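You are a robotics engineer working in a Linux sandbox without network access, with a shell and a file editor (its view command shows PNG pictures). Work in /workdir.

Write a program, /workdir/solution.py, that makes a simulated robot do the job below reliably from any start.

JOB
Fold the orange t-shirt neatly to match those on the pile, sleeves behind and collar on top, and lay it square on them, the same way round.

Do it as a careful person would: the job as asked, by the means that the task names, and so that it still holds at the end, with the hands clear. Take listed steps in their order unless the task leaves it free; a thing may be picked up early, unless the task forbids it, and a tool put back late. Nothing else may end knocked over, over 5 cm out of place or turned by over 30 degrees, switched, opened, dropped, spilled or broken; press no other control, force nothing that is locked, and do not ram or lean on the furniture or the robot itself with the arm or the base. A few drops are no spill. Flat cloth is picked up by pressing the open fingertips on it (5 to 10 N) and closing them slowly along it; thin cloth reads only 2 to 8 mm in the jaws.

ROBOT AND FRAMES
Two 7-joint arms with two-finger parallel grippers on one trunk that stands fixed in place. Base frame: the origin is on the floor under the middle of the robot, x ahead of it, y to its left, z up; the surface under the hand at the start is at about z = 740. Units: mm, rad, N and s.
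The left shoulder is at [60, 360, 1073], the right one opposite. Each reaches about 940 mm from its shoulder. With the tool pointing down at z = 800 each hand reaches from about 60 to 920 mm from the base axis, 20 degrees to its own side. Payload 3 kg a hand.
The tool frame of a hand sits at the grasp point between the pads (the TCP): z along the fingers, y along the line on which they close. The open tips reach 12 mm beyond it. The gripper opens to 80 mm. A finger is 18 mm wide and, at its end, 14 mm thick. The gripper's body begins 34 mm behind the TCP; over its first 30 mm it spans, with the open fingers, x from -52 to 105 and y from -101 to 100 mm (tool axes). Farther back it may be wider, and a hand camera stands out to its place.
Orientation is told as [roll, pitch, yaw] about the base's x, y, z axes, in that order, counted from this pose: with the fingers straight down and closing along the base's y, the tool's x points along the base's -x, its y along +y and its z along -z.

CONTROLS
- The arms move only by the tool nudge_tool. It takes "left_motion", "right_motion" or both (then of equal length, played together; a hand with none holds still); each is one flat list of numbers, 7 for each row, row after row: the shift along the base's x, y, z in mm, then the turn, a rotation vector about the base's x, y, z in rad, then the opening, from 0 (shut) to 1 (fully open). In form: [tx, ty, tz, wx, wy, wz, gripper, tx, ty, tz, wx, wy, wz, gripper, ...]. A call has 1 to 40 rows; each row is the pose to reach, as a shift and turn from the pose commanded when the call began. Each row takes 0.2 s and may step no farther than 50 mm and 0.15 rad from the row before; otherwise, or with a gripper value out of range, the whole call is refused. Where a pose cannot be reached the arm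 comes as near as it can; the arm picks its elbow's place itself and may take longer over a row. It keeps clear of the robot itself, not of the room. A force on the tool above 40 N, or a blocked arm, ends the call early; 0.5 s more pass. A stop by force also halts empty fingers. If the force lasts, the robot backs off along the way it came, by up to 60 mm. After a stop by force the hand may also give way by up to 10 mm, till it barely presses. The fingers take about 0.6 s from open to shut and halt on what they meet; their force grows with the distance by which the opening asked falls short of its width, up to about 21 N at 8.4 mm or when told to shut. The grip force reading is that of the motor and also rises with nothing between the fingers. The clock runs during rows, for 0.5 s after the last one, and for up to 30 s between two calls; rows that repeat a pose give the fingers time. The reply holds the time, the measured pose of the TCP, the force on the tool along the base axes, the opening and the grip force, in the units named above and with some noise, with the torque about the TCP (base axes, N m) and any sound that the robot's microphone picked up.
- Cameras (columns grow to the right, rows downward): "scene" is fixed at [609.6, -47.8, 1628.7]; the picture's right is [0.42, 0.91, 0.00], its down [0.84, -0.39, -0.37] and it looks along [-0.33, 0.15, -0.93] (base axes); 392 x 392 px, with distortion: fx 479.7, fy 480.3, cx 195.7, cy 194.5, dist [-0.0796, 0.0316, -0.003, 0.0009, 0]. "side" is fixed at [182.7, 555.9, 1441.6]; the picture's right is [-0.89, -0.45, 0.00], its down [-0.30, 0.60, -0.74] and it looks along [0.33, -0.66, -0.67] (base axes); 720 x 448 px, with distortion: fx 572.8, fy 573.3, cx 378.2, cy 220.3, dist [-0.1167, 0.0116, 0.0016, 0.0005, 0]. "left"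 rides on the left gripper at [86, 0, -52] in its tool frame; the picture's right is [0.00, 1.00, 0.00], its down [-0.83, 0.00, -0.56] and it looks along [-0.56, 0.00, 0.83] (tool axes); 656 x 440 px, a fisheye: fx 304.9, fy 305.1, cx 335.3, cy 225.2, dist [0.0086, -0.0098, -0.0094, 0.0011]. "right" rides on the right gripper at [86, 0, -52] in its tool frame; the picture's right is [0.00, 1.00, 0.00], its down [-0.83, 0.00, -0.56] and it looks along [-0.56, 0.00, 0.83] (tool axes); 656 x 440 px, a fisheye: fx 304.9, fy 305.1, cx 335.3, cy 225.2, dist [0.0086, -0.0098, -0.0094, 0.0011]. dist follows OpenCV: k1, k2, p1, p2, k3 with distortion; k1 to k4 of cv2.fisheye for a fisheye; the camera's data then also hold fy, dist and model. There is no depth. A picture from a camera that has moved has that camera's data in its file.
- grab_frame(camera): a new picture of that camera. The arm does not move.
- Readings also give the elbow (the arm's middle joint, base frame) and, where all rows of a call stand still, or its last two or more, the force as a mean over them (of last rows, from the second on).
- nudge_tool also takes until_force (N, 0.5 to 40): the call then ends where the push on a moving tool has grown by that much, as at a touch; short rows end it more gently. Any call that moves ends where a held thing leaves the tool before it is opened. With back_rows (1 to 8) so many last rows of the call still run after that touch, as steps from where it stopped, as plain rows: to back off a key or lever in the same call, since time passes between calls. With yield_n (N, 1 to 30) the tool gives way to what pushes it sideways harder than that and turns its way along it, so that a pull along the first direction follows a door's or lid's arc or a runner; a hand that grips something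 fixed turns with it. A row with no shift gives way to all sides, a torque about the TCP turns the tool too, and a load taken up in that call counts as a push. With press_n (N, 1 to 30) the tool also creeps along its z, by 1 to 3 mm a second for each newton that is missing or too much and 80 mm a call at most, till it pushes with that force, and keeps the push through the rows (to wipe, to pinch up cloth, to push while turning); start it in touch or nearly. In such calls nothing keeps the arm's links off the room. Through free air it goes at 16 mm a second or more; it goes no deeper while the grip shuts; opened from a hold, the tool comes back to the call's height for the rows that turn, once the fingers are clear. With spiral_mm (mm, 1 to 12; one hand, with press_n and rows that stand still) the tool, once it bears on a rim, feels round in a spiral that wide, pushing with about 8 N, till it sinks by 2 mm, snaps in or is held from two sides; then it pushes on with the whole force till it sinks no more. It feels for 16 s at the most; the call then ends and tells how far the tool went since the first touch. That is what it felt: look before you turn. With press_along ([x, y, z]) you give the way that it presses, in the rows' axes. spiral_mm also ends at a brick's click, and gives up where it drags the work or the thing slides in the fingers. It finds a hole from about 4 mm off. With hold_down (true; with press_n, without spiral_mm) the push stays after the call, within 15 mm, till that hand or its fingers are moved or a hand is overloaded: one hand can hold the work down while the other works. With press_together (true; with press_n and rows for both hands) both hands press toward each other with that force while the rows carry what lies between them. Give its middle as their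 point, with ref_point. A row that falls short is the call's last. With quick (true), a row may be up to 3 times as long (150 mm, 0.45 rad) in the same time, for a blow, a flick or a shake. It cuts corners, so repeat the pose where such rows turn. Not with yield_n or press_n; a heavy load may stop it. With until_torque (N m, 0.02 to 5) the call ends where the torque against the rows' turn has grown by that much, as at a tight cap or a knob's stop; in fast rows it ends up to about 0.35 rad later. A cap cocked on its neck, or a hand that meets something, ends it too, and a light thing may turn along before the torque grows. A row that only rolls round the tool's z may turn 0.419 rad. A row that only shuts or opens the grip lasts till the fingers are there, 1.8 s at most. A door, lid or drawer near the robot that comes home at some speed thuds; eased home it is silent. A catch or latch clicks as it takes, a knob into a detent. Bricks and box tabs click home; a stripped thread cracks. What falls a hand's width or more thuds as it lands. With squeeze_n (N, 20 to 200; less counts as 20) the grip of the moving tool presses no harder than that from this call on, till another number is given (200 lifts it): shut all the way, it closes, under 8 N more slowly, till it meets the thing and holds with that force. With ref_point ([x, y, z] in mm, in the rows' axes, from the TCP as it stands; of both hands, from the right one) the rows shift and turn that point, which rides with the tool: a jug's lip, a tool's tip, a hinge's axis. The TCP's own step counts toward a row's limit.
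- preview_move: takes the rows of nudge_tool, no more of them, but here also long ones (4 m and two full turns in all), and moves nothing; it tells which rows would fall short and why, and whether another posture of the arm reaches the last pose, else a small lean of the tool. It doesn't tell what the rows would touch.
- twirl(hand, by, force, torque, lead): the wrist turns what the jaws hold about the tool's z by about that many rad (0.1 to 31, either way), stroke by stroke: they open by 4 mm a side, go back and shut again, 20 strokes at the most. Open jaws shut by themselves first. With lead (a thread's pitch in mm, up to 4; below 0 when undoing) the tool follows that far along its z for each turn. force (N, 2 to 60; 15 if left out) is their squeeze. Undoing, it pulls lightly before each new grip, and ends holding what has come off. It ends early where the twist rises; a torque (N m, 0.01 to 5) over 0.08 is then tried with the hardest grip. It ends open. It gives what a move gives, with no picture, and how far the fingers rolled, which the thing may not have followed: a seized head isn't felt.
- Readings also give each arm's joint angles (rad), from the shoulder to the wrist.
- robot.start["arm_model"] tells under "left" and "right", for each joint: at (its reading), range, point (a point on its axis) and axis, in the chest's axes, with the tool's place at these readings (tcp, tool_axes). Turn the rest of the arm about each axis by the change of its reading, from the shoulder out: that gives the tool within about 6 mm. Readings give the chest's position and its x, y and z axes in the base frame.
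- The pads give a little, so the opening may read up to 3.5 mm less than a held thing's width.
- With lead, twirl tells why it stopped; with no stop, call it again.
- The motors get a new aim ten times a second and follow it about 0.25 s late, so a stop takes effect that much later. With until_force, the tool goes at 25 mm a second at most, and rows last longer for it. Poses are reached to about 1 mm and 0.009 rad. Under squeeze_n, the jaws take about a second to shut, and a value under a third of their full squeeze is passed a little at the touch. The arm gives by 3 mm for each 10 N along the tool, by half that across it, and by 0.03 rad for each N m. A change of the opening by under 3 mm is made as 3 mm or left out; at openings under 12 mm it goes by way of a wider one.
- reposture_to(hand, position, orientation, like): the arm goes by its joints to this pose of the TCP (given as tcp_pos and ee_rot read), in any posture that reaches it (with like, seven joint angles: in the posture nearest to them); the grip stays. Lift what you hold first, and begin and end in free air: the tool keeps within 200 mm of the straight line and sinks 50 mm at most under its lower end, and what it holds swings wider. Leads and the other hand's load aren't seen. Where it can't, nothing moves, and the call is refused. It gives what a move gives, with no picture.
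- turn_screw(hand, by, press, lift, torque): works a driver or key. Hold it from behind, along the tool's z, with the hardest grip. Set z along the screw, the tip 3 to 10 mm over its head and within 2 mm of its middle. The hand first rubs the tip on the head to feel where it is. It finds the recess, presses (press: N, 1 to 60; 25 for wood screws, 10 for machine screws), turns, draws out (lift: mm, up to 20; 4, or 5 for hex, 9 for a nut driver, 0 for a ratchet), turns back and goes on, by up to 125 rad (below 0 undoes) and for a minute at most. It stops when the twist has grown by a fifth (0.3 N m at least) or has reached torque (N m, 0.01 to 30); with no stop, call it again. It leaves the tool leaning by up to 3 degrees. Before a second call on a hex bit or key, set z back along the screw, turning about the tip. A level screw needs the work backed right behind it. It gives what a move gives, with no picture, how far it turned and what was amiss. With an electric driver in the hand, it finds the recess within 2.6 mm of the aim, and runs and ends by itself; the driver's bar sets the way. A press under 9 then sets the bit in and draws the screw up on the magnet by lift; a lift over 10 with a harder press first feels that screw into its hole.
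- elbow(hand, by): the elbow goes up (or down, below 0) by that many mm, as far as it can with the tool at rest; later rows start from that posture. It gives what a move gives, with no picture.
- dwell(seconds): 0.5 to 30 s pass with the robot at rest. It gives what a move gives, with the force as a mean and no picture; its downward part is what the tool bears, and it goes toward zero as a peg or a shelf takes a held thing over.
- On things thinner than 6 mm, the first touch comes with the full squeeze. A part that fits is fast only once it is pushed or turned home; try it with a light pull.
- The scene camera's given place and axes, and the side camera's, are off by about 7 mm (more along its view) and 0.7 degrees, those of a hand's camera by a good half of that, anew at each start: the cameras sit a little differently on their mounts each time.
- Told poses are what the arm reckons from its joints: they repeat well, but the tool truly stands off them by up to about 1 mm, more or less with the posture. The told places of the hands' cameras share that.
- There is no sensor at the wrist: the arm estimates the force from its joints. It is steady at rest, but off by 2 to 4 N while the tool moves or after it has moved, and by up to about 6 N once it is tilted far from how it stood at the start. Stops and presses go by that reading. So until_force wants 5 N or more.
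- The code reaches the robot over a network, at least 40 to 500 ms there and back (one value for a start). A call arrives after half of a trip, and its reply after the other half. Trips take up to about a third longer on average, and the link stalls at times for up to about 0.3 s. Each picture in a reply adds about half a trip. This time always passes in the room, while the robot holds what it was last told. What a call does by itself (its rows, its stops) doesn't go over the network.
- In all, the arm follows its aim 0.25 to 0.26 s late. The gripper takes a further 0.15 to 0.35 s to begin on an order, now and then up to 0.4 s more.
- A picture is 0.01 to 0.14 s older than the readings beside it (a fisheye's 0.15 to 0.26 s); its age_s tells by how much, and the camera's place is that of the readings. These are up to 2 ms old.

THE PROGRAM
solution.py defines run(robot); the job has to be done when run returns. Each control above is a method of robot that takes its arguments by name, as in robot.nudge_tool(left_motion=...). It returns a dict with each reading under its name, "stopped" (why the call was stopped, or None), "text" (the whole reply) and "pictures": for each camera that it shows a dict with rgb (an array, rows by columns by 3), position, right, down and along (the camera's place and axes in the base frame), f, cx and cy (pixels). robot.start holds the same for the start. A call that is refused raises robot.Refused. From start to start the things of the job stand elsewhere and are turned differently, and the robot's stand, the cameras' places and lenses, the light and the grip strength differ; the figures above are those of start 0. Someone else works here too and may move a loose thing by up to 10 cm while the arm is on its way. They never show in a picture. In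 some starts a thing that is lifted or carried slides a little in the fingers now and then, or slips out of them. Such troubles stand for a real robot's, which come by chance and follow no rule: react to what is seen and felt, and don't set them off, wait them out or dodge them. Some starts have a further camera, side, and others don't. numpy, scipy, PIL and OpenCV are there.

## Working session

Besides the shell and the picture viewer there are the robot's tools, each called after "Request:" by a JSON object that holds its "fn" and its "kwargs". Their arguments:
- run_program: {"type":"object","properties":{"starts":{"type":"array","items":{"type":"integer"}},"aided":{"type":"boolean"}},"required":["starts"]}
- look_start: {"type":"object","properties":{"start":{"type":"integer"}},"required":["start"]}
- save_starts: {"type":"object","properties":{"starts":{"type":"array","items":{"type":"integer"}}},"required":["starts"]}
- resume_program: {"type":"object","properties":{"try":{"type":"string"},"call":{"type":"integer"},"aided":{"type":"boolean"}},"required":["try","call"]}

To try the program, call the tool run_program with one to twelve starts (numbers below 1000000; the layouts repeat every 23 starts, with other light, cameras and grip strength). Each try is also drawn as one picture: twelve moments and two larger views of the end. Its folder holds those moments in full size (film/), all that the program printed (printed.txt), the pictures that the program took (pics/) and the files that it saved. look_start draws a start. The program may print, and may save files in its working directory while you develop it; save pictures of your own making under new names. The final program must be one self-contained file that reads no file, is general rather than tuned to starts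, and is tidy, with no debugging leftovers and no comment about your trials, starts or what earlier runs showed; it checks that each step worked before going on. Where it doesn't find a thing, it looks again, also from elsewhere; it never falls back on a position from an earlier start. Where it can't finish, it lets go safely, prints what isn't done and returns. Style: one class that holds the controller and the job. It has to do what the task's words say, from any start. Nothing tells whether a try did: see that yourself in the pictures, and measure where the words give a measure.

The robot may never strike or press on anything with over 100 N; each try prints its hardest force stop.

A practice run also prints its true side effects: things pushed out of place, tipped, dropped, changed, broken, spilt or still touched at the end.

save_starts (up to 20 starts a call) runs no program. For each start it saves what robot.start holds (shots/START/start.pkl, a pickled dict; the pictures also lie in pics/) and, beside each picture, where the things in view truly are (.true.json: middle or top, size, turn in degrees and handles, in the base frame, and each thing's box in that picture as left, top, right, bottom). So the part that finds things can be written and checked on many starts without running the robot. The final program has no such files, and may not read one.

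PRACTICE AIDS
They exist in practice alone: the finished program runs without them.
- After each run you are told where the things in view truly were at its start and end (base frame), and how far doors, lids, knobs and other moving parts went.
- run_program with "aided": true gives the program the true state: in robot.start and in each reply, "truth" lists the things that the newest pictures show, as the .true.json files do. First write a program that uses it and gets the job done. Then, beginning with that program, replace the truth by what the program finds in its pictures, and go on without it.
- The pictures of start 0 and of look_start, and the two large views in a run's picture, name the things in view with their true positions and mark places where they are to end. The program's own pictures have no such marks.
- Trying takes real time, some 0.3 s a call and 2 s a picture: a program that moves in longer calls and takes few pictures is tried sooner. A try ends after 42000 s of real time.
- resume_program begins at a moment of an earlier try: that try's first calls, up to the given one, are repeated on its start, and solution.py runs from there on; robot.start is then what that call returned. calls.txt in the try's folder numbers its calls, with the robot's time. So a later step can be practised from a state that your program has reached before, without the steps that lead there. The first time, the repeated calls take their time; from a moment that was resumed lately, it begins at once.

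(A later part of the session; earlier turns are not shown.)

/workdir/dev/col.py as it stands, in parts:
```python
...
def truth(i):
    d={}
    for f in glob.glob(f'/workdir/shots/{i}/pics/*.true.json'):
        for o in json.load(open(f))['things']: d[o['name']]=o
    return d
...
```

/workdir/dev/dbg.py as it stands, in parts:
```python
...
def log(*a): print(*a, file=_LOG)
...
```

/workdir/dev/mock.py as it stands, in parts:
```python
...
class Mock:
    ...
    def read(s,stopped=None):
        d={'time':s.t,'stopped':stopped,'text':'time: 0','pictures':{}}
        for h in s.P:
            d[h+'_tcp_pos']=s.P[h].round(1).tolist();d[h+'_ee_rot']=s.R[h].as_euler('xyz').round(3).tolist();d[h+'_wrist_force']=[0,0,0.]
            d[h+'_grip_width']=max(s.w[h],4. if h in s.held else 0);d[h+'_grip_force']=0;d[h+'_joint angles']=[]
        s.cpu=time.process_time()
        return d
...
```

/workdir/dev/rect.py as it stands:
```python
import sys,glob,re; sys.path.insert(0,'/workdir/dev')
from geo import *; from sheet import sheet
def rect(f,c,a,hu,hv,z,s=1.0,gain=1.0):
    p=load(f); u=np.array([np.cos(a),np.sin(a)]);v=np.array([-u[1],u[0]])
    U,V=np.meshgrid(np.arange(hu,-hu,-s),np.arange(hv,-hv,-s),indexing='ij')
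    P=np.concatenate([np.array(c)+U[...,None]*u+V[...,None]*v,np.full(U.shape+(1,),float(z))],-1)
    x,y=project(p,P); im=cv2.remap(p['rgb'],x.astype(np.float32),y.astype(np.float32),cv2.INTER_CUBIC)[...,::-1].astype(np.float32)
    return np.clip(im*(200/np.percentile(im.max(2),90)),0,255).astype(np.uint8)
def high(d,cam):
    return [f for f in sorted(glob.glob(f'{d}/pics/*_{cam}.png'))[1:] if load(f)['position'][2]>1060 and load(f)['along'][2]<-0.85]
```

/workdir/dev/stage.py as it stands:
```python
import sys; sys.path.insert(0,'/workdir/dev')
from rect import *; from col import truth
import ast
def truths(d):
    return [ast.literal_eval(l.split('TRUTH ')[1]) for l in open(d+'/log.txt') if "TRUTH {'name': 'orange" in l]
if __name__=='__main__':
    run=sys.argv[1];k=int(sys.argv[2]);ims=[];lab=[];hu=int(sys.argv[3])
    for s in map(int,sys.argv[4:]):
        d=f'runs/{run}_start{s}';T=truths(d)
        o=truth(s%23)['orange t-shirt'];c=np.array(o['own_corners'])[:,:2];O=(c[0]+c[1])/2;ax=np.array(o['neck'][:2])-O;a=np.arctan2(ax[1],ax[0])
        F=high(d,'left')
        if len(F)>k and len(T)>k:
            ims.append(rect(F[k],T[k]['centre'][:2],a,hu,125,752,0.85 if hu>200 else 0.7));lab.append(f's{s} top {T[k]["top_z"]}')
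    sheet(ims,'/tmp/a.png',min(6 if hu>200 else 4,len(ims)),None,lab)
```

View /tmp/a.png

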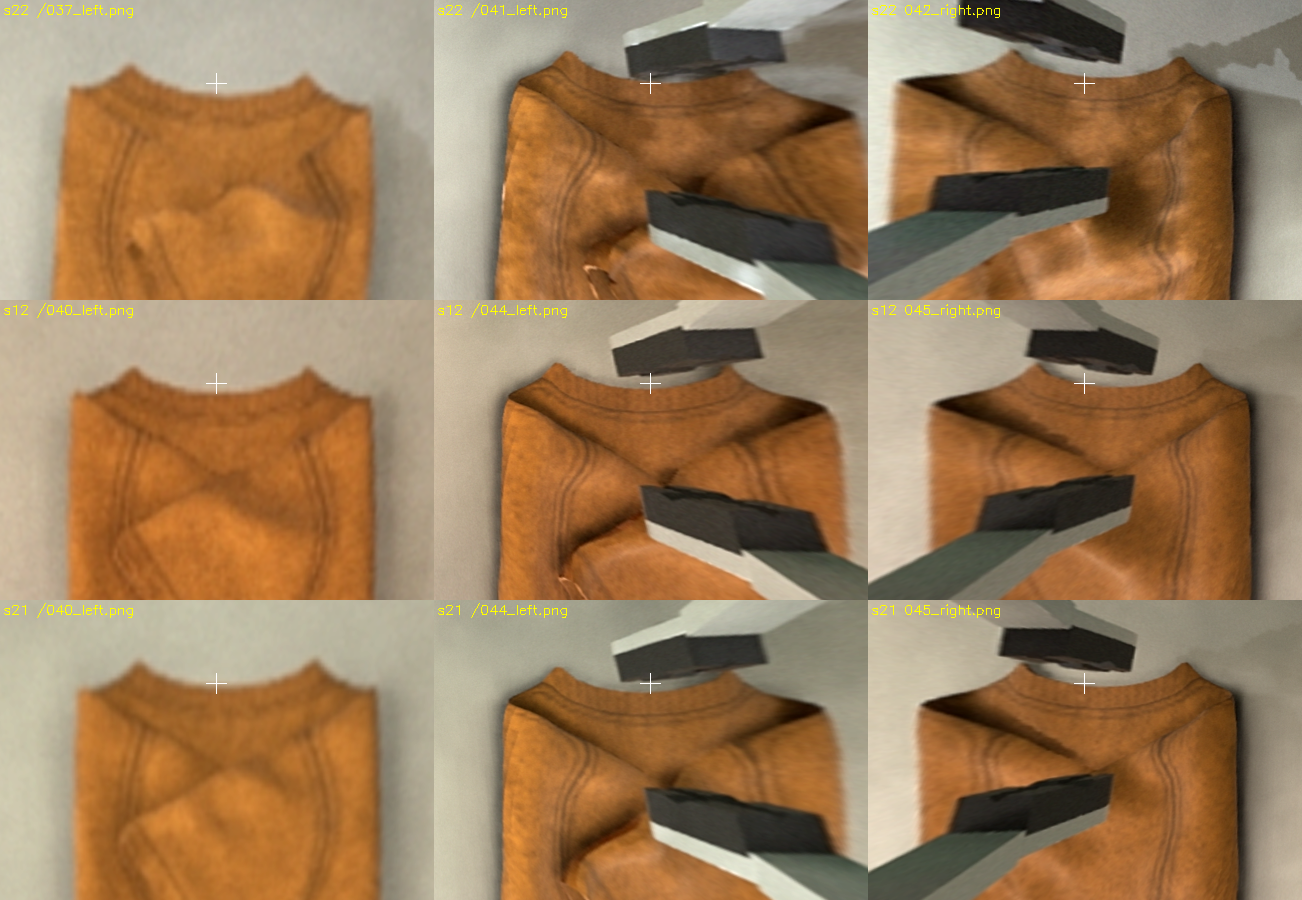

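```bash
cd /workdir; f(){ sed 's/real=[0-9]*//; s/; the commanded pose is now the measured one//' | grep '^#\|MISSED\|TEXT' | grep -v 'preview\|grab_frame' | cut -c1-$1; }; echo s21; sed -n '/^collar/,/^{/p' runs/010_start21/log.txt | f 250 | tail -12;  for s in 11 17 21; do echo s$s; cat runs/010_start$s/log.txt | f 200 | tail -4; done; echo; python3 - <<'E'
import sys,re; sys.path.insert(0,'dev')
from stage import *
for s in (0,3,8,18,19):
    d=f'runs/010_start{s}';T=truths(d);b=truth(s)['folded blue t-shirt'];a=np.radians(b['yaw']+90);A=np.array([[np.cos(a),np.sin(a)],[-np.sin(a),np.cos(a)]]).T
    L=open(d+'/log.txt').read().split('\n');B=[ast.literal_eval(l.split('TRUTH ')[1]) for l in L if "TRUTH {'name': 'folded blue" in l]
    loc=lambda p:((np.array(p)[...,:2]-b['centre'][:2])@A).round().tolist()
    H=[eval(re.search(r'\| r (\[[^]]*\])',l).group(1)) for l in L if '| r [' in l]
    print(s,'corners',loc(T[-1]['corners']),'neck',loc(T[-1]['neck']),'hand',loc(H[-4]),H[-4][2],'blue',[loc(x['centre']) for x in B[-3:]],'cut',loc(T[-3]['corners']))
    print('   ',L[-2][:190]); print('   ',[l for l in L if l.startswith("{'origin'")][-2][:300])
E
grep -h 'rows=26' runs/010_start*/log.txt | grep -v stopped | grep -o 'w[0-9.]* g[0-9]*' | awk '{print substr($1,2)}' | sort -n | tr '\n' ' '
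```

```text
s21
#33 t=84.0  rows=18  | l [709.2, 107.5, 803.0] r[-8, -4, -89] Fz1.0 w35.9 g0 j[-0.0, 0.9, 0.5, 1.5, -0.3, 1.0, -1.1] | r [711.0, -40.4, 803.5] r[8, -3, 90] Fz0.2 w36.6 g0 j[0.2, 1.0, 0.3, 1.3, -0.2, 1.0, -1.1]
#37 t=86.6  rows=3  | l [715.1, 109.6, 757.3] r[-8, -4, -89] Fz-0.7 w35.9 g0 j[0.0, 1.0, 0.4, 1.4, -0.3, 0.9, -1.1] | r [717.0, -38.1, 757.7] r[8, -3, 90] Fz-0.3 w36.6 g0 j[0.2, 1.1, 0.3, 1.2, -0.2, 1.0, -1.1]
#38 t=92.9  rows=26 stopped in row 18 (left hand): the held thing left the tool | l [705.4, 108.3, 757.0] r[-7, -4, -89] Fz1.5 w7.4 g3 j[0.0, 1.0, 0.4, 1.4, -0.3, 0.9, -1.0] | r [707.6, -37.4, 756.6] r[7, -3, 90] Fz1.9 w5.8 g1 j[0.2, 1.1, 0.3, 1.3, -
   TEXT ['stopped in row 18 (left hand): the held thing left the tool']
#39 t=100.0  rows=5  | l [704.8, 107.5, 756.2] r[-7, -4, -89] Fz8.1 w3.2 g36 j[0.0, 1.0, 0.4, 1.5, -0.3, 0.9, -1.0] | r [707.1, -37.1, 755.4] r[7, -3, 90] Fz7.7 w1.8 g0 j[0.2, 1.1, 0.3, 1.3, -0.2, 0.9, -1.1]
#41 t=102.3  rows=6  | l [793.2, 109.6, 758.6] r[-2, -6, -89] Fz1.2 w3.2 g36 j[0.1, 1.2, 0.4, 1.0, -0.3, 1.0, -1.1] | r [796.0, -35.8, 758.5] r[-6, -9, 92] Fz1.6 w0.0 g28 j[0.2, 1.2, 0.3, 1.0, -0.2, 0.8, -1.1]
#42 t=107.9  rows=22  | l [379.3, 104.2, 766.4] r[25, -3, -90] Fz4.9 w3.2 g36 j[0.7, 0.4, -0.1, 2.5, -2.2, 0.2, 1.2] | r [380.9, -42.3, 765.9] r[-25, -3, 92] Fz-0.5 w0.0 g28 j[1.8, 0.8, -1.1, 2.5, -1.1, -0.4, 0.6]
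#43 t=109.7  rows=1  | l [379.6, 104.4, 766.6] r[25, -3, -90] Fz4.1 w25.8 g0 j[0.7, 0.4, -0.1, 2.5, -2.2, 0.2, 1.2] | r [380.7, -42.4, 766.8] r[-25, -3, 92] Fz1.3 w25.8 g0 j[1.8, 0.8, -1.1, 2.5, -1.1, -0.4, 0.6]
#44 t=111.8  rows=7  | l [334.0, 104.3, 820.2] r[25, -3, -90] Fz0.2 w26.2 g0 j[0.8, 0.1, -0.1, 2.7, -1.9, 0.2, 1.0] | r [336.0, -42.8, 819.8] r[-25, -3, 92] Fz-1.1 w26.0 g0 j[2.0, 0.5, -1.2, 2.7, -1.2, -0.2, 0.5]
#46 t=118.0  rows=20  | l [477.1, 71.1, 1023.8] r[0, 14, 0] Fz-2.6 w80.0 g0 j[0.8, 0.1, -0.2, 2.1, 0.2, 1.2, 0.5] | r [437.1, -368.3, 1042.5] r[0, 19, 0] Fz0.7 w79.8 g0 j[1.1, -0.5, -1.0, 2.4, -0.4, 1.4, 0.3]
s11
#69 t=136.0  rows=4  | r [278.3, -379.8, 819.5] r[-10, 1, -88] Fz0.4 w56.1 g0 j[-1.1, -1.4, 1.7, 3.0, 1.6, 1.5, 0.6]
   TEXT ['right hand out of reach, approached as far as the arm can: row 3 (row 3: joint 4 at its end (1 is at the shoulder); short by 8.0 mm and 0.0 rad)']
#70 t=136.8  rows=4  | r [278.4, -379.8, 820.9] r[-10, 1, -88] Fz0.0 w56.1 g0 j[-1.1, -1.4, 1.7, 3.0, 1.6, 1.5, 0.6]
   TEXT ['right hand out of reach, approached as far as the arm can: row 1 (row 1: joint 4 at its end (1 is at the shoulder); short by 25.0 mm and 0.0 rad)']
s17
#64 t=124.5  rows=4  | r [278.6, -455.3, 815.1] r[-3, 2, -75] Fz-0.6 w72.2 g0 j[1.7, 1.1, -1.5, 3.0, 1.6, 1.1, 0.0]
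   TEXT ['right hand out of reach, approached as far as the arm can: row 3 (row 3: joint 4 at its end (1 is at the shoulder); short by 8.0 mm and 0.0 rad)']
#65 t=125.2  rows=4  | r [279.2, -456.6, 816.1] r[-3, 2, -75] Fz-1.2 w72.2 g0 j[1.7, 1.1, -1.5, 3.0, 1.6, 1.1, -0.0]
   TEXT ['right hand out of reach, approached as far as the arm can: row 1 (row 1: joint 4 at its end (1 is at the shoulder); short by 29.0 mm and 0.0 rad)']
s21
#61 t=154.9  rows=6  | r [342.5, -371.8, 809.4] r[0, 0, -87] Fz2.1 w9.2 g27 j[1.8, 0.6, -1.4, 2.9, 1.4, 0.6, 0.6]
#64 t=158.2  rows=4  | r [309.8, -374.0, 809.0] r[0, 0, -87] Fz-0.2 w72.2 g0 j[1.9, 0.5, -1.5, 3.0, 1.5, 0.5, 0.5]
#65 t=159.6  rows=3  | r [309.0, -374.4, 818.3] r[0, 0, -87] Fz-0.7 w72.0 g0 j[2.0, 0.9, -1.5, 3.0, 1.6, 0.9, 0.5]
   TEXT ['right hand out of reach, approached as far as the arm can: row 1 (row 1: joint 4 at its end (1 is at the shoulder); short by 18.0 mm and 0.0 rad)']

0 corners [[-125.0, 91.0], [-111.0, -93.0], [91.0, -76.0], [73.0, 109.0]] neck [81.0, 7.0] hand [-95.0, -84.0] 803.7 blue [[0.0, 0.0], [-6.0, -8.0], [-6.0, -8.0]] cut [[-43.0, 149.0], [-12.0, -23.0], [149.0, -14.0], [151.0, 164.0]]
    {'origin': [355.4, -384.6], 'angle': 23.6, 'length': 212.6, 'width': 189.7, 'taper': -4.4, 'skew': -1.7, 'collar': 1.4, 'jut': 2.8} [-10.97929592  -0.22079698]
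    {'origin': [570.4, 102.8], 'angle': 178.7, 'length': 218.1, 'width': 192.6, 'taper': -0.4, 'skew': -2.9, 'collar': 10.1, 'jut': 3.5} {'origin': [365.5, -380.3], 'angle': 22.0, 'length': 214.4, 'width': 174.1, 'taper': 14.2, 'skew': 0.9, 'collar': 0.9, 'jut': 2.0}
3 corners [[-108.0, -95.0], [97.0, -91.0], [91.0, 101.0], [-119.0, 85.0]] neck [78.0, -4.0] hand [-93.0, -83.0] 805.3 blue [[-3.0, -4.0], [-24.0, -24.0], [-24.0, -24.0]] cut [[-13.0, -24.0], [158.0, -30.0], [172.0, 152.0], [-40.0, 138.0]]
    {'origin': [395.5, -430.7], 'angle': -8.7, 'length': 209.1, 'width': 188.4, 'taper': 8.0, 'skew': 0.9, 'collar': -6.8, 'jut': 2.0} [-5.89982634 -9.04073016]
    {'origin': [578.8, -3.2], 'angle': 188.8, 'length': 210.9, 'width': 190.7, 'taper': 4.8, 'skew': -1.4, 'collar': 31.4, 'jut': 1.9} {'origin': [403.0, -422.9], 'angle': -10.6, 'length': 215.3, 'width': 175.1, 'taper': 15.2, 'skew': 0.8, 'collar': -0.8, 'jut': 1.7}
8 corners [[-139.0, 77.0], [-126.0, -96.0], [78.0, -78.0], [55.0, 100.0]] neck [69.0, 8.0] hand [-99.0, -83.0] 805.2 blue [[-10.0, -10.0], [-63.0, -59.0], [-63.0, -59.0]] cut [[-57.0, 142.0], [-15.0, -24.0], [147.0, -11.0], [136.0, 162.0]]
    {'origin': [489.5, -535.7], 'angle': 31.6, 'length': 208.8, 'width': 178.9, 'taper': -2.1, 'skew': 3.8, 'collar': 0.5, 'jut': 7.0} [-21.16963178 -13.87847738]
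    {'origin': [574.7, -66.8], 'angle': 181.5, 'length': 228.6, 'width': 193.0, 'taper': 1.2, 'skew': -0.8, 'collar': 15.1, 'jut': 1.6} {'origin': [502.6, -514.0], 'angle': 25.7, 'length': 214.2, 'width': 175.0, 'taper': 15.0, 'skew': 0.7, 'collar': 2.0, 'jut': 1.6}
18 corners [[-140.0, 88.0], [-111.0, -90.0], [88.0, -70.0], [58.0, 114.0]] neck [82.0, 20.0] hand [-96.0, -88.0] 804.5 blue [[-1.0, -1.0], [-2.0, -2.0], [-2.0, -2.0]] cut [[-59.0, 141.0], [-24.0, -21.0], [154.0, -12.0], [149.0, 158.0]]
    {'origin': [479.5, -443.2], 'angle': 3.4, 'length': 221.9, 'width': 189.1, 'taper': -1.2, 'skew': -0.8, 'collar': 0.7, 'jut': 2.7} [-16.37725642   0.15433738]
    {'origin': [573.6, -71.8], 'angle': 185.2, 'length': 218.9, 'width': 193.6, 'taper': -7.0, 'skew': 0.1, 'collar': 3.6, 'jut': 1.5} {'origin': [495.8, -443.7], 'angle': -1.0, 'length': 214.5, 'width': 174.2, 'taper': 15.3, 'skew': 0.8, 'collar': -2.4, 'jut': 2.0}
19 corners [[-116.0, 86.0], [-111.0, -93.0], [96.0, -90.0], [87.0, 101.0]] neck [77.0, -14.0] hand [-92.0, -80.0] 800.8 blue [[0.0, 0.0], [-21.0, -20.0], [-21.0, -21.0]] cut [[-38.0, 146.0], [-9.0, -22.0], [158.0, -23.0], [164.0, 155.0]]
    {'origin': [435.8, -496.8], 'angle': 33.0, 'length': 206.8, 'width': 189.0, 'taper': 10.0, 'skew': 0.3, 'collar': -8.3, 'jut': 2.7} [-6.59292509 -8.35312141]
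    {'origin': [538.4, 21.3], 'angle': 185.2, 'length': 213.8, 'width': 186.5, 'taper': 0.0, 'skew': 0.1, 'collar': -2.0, 'jut': 3.8} {'origin': [436.8, -486.2], 'angle': 32.8, 'length': 214.4, 'width': 174.5, 'taper': 14.6, 'skew': 0.9, 'collar': 0.5, 'jut': 1.6}
0.0 0.0 1.9 1.9 2.0 2.0 2.0 2.1 2.5 2.6 2.6 2.7 2.8 2.9 2.9 3.0 3.2 3.2 3.3 3.4 3.6 3.6 3.6 3.7 3.8 3.8 3.8 3.9 3.9 3.9 3.9 4.0 4.0 4.1 4.2 4.2 4.2 4.2 4.3 4.3 4.3 4.4 4.4 4.5 4.6 4.8 4.9 7.2 7.6 7.7 7.8 9.6 10.3 34.1 34.3 
```

```bash
cd /workdir; grep -A3 'rows=26.*w34\.' runs/010_start*/log.txt | sed 's/j\[[^]]*\]//g' | cut -c1-330; python3 - <<'E'
import sys,re; sys.path.insert(0,'dev')
from stage import *
for s,l in ((0,0),(3,0),(11,-10),(8,0),(17,0),(18,-10),(19,0)):
    d=f'runs/010_start{s}';T=truths(d)
    for b in (T[3],T[-1]):
        c=np.array(b['corners'])[:,:2];n=np.array(b['neck'][:2]);k=np.argsort(-np.linalg.norm(c-n,axis=1));f=c[k[:2]];v=(f[1]-f[0])/np.linalg.norm(f[1]-f[0]);u=np.array([v[1],-v[0]]);u*=np.sign(u@(n-f[0]));A=np.array([u,v]).T;O=f.mean(0)
        print(s,l,'neck',((n-O)@A).round(),'hem',((np.array(b['own_corners'])[:2,:2]-O)@A).mean(0).round(),'far',((c[k[2:]]-O)@A).round().tolist(),'w %.0f'%np.linalg.norm(f[1]-f[0]),end=' || ')
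    print()
E
for s in 0 18 19; do sed -n '/^collar/,$p' runs/010_start$s/log.txt | grep '^#' | grep -v 'preview\|grab' | sed 's/real=[0-9]*//' | cut -c1-250 | sed -n '3,7p;11,15p'; done
```

```text
runs/010_start0/log.txt:#6 t=8.4 real=25 rows=26  | l [597.4, 336.8, 806.9] r[-4, 0, 30] Fz3.7 w34.1 g0  | r [299.4, 266.7, 807.2] r[-4, 0, -2] Fz1.0 w34.3 g0 
runs/010_start0/log.txt-#7 grab_frame {'camera': 'right'}
runs/010_start0/log.txt-   drift right [-5.3  6.3] 0.6 128
runs/010_start0/log.txt-#8 grab_frame {'camera': 'left'}
0 0 neck [200.   5.] hem [194.  -0.] far [[198.0, -96.0], [195.0, 97.0]] w 187 || 0 0 neck [199.   7.] hem [197.  -3.] far [[199.0, -95.0], [202.0, 91.0]] w 184 || 
3 0 neck [187.   2.] hem [203.   4.] far [[202.0, 100.0], [211.0, -89.0]] w 188 || 3 0 neck [191.  11.] hem [209.   1.] far [[211.0, -93.0], [205.0, 99.0]] w 180 || 
11 -10 neck [215.   2.] hem [185.   4.] far [[210.0, -86.0], [216.0, 87.0]] w 189 || 11 -10 neck [212.   8.] hem [180.   1.] far [[207.0, 92.0], [207.0, -74.0]] w 153 || 
8 0 neck [204.  12.] hem [182.  -7.] far [[182.0, -100.0], [194.0, 93.0]] w 187 || 8 0 neck [202.   1.] hem [191.   0.] far [[196.0, 94.0], [205.0, -85.0]] w 173 || 
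17 0 neck [200.   1.] hem [192.   6.] far [[188.0, 102.0], [196.0, -83.0]] w 176 || 17 0 neck [191.   3.] hem [187.  10.] far [[175.0, 105.0], [198.0, -73.0]] w 132 || 
18 -10 neck [207.   6.] hem [188.   7.] far [[196.0, 100.0], [204.0, -76.0]] w 189 || 18 -10 neck [209.  13.] hem [193.   8.] far [[200.0, -84.0], [200.0, 103.0]] w 180 || 
19 0 neck [192.   1.] hem [203.  -9.] far [[205.0, -101.0], [210.0, 88.0]] w 188 || 19 0 neck [190.  15.] hem [205.  -0.] far [[203.0, -100.0], [207.0, 91.0]] w 180 || 
#39 t=86.6  rows=26  | l [672.3, 179.3, 756.7] r[-8, -1, -91] Fz7.7 w3.6 g21 j[-0.5, 1.2, 1.0, 1.6, -1.0, 1.1, -0.8] | r [672.2, 24.7, 755.7] r[8, -2, 89] Fz6.9 w1.9 g21 j[0.4, 1.1, 0.2, 1.3, -0.1, 0.9, -1.0]
#41 t=89.0  rows=8  | l [783.7, 178.3, 760.2] r[-8, -1, -91] Fz1.6 w3.6 g21 j[-0.2, 1.4, 0.9, 1.0, -0.9, 1.3, -1.1] | r [783.2, 22.6, 759.6] r[-11, -11, 91] Fz4.5 w1.9 g21 j[0.3, 1.2, 0.2, 1.0, -0.2, 0.7, -1.1]
#42 t=93.9  rows=21  | l [390.2, 183.6, 768.1] r[10, -2, -91] Fz4.9 w3.6 g21 j[-0.9, 0.7, 1.0, 2.7, -1.8, 0.6, 0.2] | r [389.4, 29.1, 767.1] r[-10, -1, 89] Fz3.5 w1.9 g21 j[0.8, 0.5, -0.0, 2.4, -0.6, 0.2, -0.2]
#43 t=95.1  rows=1  | l [390.1, 183.6, 767.0] r[10, -2, -91] Fz3.3 w25.4 g0 j[-0.9, 0.7, 1.0, 2.6, -1.8, 0.6, 0.2] | r [389.2, 29.2, 766.3] r[-10, -1, 89] Fz0.8 w25.9 g0 j[0.8, 0.5, -0.0, 2.4, -0.6, 0.2, -0.2]
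#44 t=97.8  rows=7  | l [345.7, 184.4, 822.1] r[10, -2, -91] Fz1.1 w25.4 g0 j[-0.7, 0.1, 1.0, 2.9, -1.3, 0.1, 0.0] | r [344.0, 29.3, 821.3] r[-10, -1, 89] Fz-0.4 w25.9 g0 j[0.9, 0.3, 0.0, 2.5, -0.5, 0.3, -0.2]
#52 t=113.2  rows=2  | r [553.4, 200.2, 764.8] r[8, 0, 130] Fz2.0 w49.9 g0 j[0.7, 1.2, 0.2, 1.0, -0.2, 1.1, -1.3]
#53 t=119.4  rows=26  | r [535.8, 185.9, 759.2] r[8, 0, 130] Fz8.2 w7.2 g4 j[0.7, 1.1, 0.2, 1.2, -0.2, 1.0, -1.3]
#55 t=120.6  rows=2  | r [525.2, 177.0, 788.6] r[0, 0, 130] Fz-0.2 w6.5 g2 j[0.7, 0.9, 0.2, 1.5, -0.2, 0.8, -1.3]
#56 t=128.0  rows=34  | r [457.4, -354.8, 819.3] r[0, 0, -27] Fz1.8 w3.8 g21 j[0.5, 0.2, -0.4, 2.7, 0.3, 0.3, 0.3]
#57 t=131.0  rows=12  | l [483.2, 60.2, 1026.7] r[0, -18, -90] Fz2.7 w79.9 g0 j[0.6, -0.1, -0.0, 2.4, 0.4, 0.8, -1.3]
#37 t=81.8  rows=26 stopped in row 20 (right hand): the held thing left the tool; the commanded pose is now the measured one | l [739.4, 36.0, 756.9] r[-7, -4, -81] Fz2.7 w4.2 g0 j[0.2, 1.2, 0.3, 1.1, -0.2, 1.0, -0.9] | r [760.7, -99.2, 756.5] r[5, -
#38 t=84.0  rows=5  | l [739.6, 35.9, 756.4] r[-7, -4, -81] Fz8.2 w1.8 g41 j[0.2, 1.2, 0.3, 1.1, -0.2, 1.0, -0.9] | r [760.6, -98.8, 755.8] r[5, -3, 99] Fz8.6 w2.7 g35 j[0.0, 1.2, 0.5, 1.1, -0.5, 1.0, -1.2]
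#40 t=85.8  rows=3  | l [773.5, 41.5, 759.5] r[-2, -7, -82] Fz0.8 w1.8 g41 j[0.2, 1.2, 0.3, 1.0, -0.3, 0.9, -1.0] | r [794.6, -94.1, 757.9] r[-1, -5, 99] Fz3.5 w2.4 g35 j[0.1, 1.3, 0.5, 1.0, -0.5, 1.0, -1.2]
#41 t=91.2  rows=22  | l [361.7, -20.3, 766.5] r[25, -3, -83] Fz2.7 w1.8 g41 j[0.9, 0.5, -0.0, 2.4, -1.5, 0.3, 0.9] | r [382.9, -158.2, 764.9] r[-25, -3, 100] Fz2.9 w2.7 g36 j[0.1, 0.4, 0.4, 2.6, -2.5, 0.3, 1.1]
#42 t=92.6  rows=1  | l [361.8, -20.2, 766.5] r[25, -3, -83] Fz2.0 w25.8 g0 j[0.9, 0.5, -0.0, 2.4, -1.5, 0.3, 0.9] | r [382.8, -158.4, 764.5] r[-25, -3, 100] Fz0.7 w25.5 g0 j[0.1, 0.4, 0.4, 2.6, -2.5, 0.3, 1.1]
#49 t=110.1  rows=20  | r [553.5, 15.0, 805.7] r[10, 0, 136] Fz-1.5 w42.0 g0 j[0.4, 0.7, 0.2, 1.8, -0.2, 0.9, -1.6]
#51 t=111.8  rows=2  | r [547.9, 28.9, 768.5] r[10, 0, 136] Fz-0.7 w42.0 g0 j[0.5, 0.8, 0.2, 1.7, -0.3, 0.8, -1.5]
#52 t=117.4  rows=26 stopped in row 21 (right hand): the held thing left the tool; the commanded pose is now the measured one | r [537.2, 18.5, 760.1] r[10, 0, 136] Fz2.7 w5.4 g1 j[0.5, 0.8, 0.2, 1.8, -0.3, 0.8, -1.5]
#53 t=119.6  rows=5  | r [537.1, 18.3, 759.0] r[10, 0, 136] Fz8.2 w3.0 g34 j[0.5, 0.8, 0.2, 1.8, -0.3, 0.8, -1.5]
#55 t=121.5  rows=3  | r [523.9, 4.7, 808.6] r[0, 0, 136] Fz0.2 w3.0 g33 j[0.4, 0.6, 0.3, 2.1, -0.3, 0.6, -1.5]
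#37 t=79.2  rows=26  | l [671.4, 113.8, 756.5] r[-8, -3, -84] Fz7.6 w2.0 g23 j[0.0, 0.9, 0.4, 1.6, -0.3, 0.8, -1.0] | r [684.7, -29.7, 756.1] r[8, -3, 95] Fz6.6 w2.0 g23 j[0.2, 1.0, 0.4, 1.4, -0.3, 0.9, -1.1]
#39 t=82.0  rows=8  | l [778.9, 124.7, 759.1] r[-7, -4, -84] Fz2.5 w2.0 g23 j[0.1, 1.2, 0.3, 1.0, -0.3, 1.1, -1.1] | r [792.5, -19.4, 759.3] r[-8, -9, 97] Fz3.4 w1.8 g23 j[0.2, 1.3, 0.4, 1.0, -0.3, 0.8, -1.2]
#40 t=87.5  rows=22  | l [379.6, 84.0, 767.1] r[25, -3, -86] Fz3.2 w2.0 g23 j[0.9, 0.4, -0.2, 2.5, -2.0, 0.2, 1.2] | r [394.5, -59.8, 767.1] r[-25, -3, 97] Fz-0.5 w2.0 g23 j[0.9, 0.4, -0.2, 2.4, -2.2, 0.1, 1.1]
#41 t=89.0  rows=1  | l [379.9, 84.1, 767.9] r[25, -3, -86] Fz4.1 w25.5 g0 j[0.9, 0.4, -0.2, 2.5, -2.0, 0.2, 1.2] | r [394.8, -59.6, 767.1] r[-25, -3, 97] Fz2.7 w25.5 g0 j[0.9, 0.5, -0.2, 2.4, -2.2, 0.1, 1.1]
#42 t=91.3  rows=7  | l [334.6, 79.5, 822.1] r[25, -3, -86] Fz1.6 w25.9 g0 j[1.0, 0.1, -0.2, 2.7, -1.7, 0.2, 0.9] | r [349.5, -65.1, 820.9] r[-25, -3, 97] Fz-2.5 w26.0 g0 j[0.9, 0.2, -0.3, 2.6, -1.9, 0.2, 0.9]
#50 t=108.8  rows=2  | r [514.7, 106.0, 765.6] r[8, 0, 136] Fz0.5 w49.6 g0 j[0.9, 0.8, -0.1, 1.6, 0.1, 0.8, -1.7]
#51 t=115.3  rows=26  | r [498.4, 89.2, 758.9] r[8, 0, 136] Fz5.7 w7.8 g8 j[0.9, 0.8, -0.1, 1.8, 0.1, 0.8, -1.7]
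#53 t=117.2  rows=2  | r [493.1, 83.9, 768.6] r[1, 0, 136] Fz-1.1 w7.4 g8 j[0.9, 0.7, -0.1, 1.9, 0.1, 0.6, -1.7]
#54 t=125.1  rows=35  | r [521.7, -442.1, 820.6] r[1, 0, -16] Fz-1.4 w6.7 g5 j[0.7, 0.4, -0.8, 2.5, 0.7, 0.5, -0.4]
#55 t=128.4  rows=12  | l [545.4, -20.1, 1026.6] r[0, -17, -90] Fz2.0 w79.7 g0 j[1.6, 0.3, -1.1, 2.0, 0.7, 0.9, -1.4]
```

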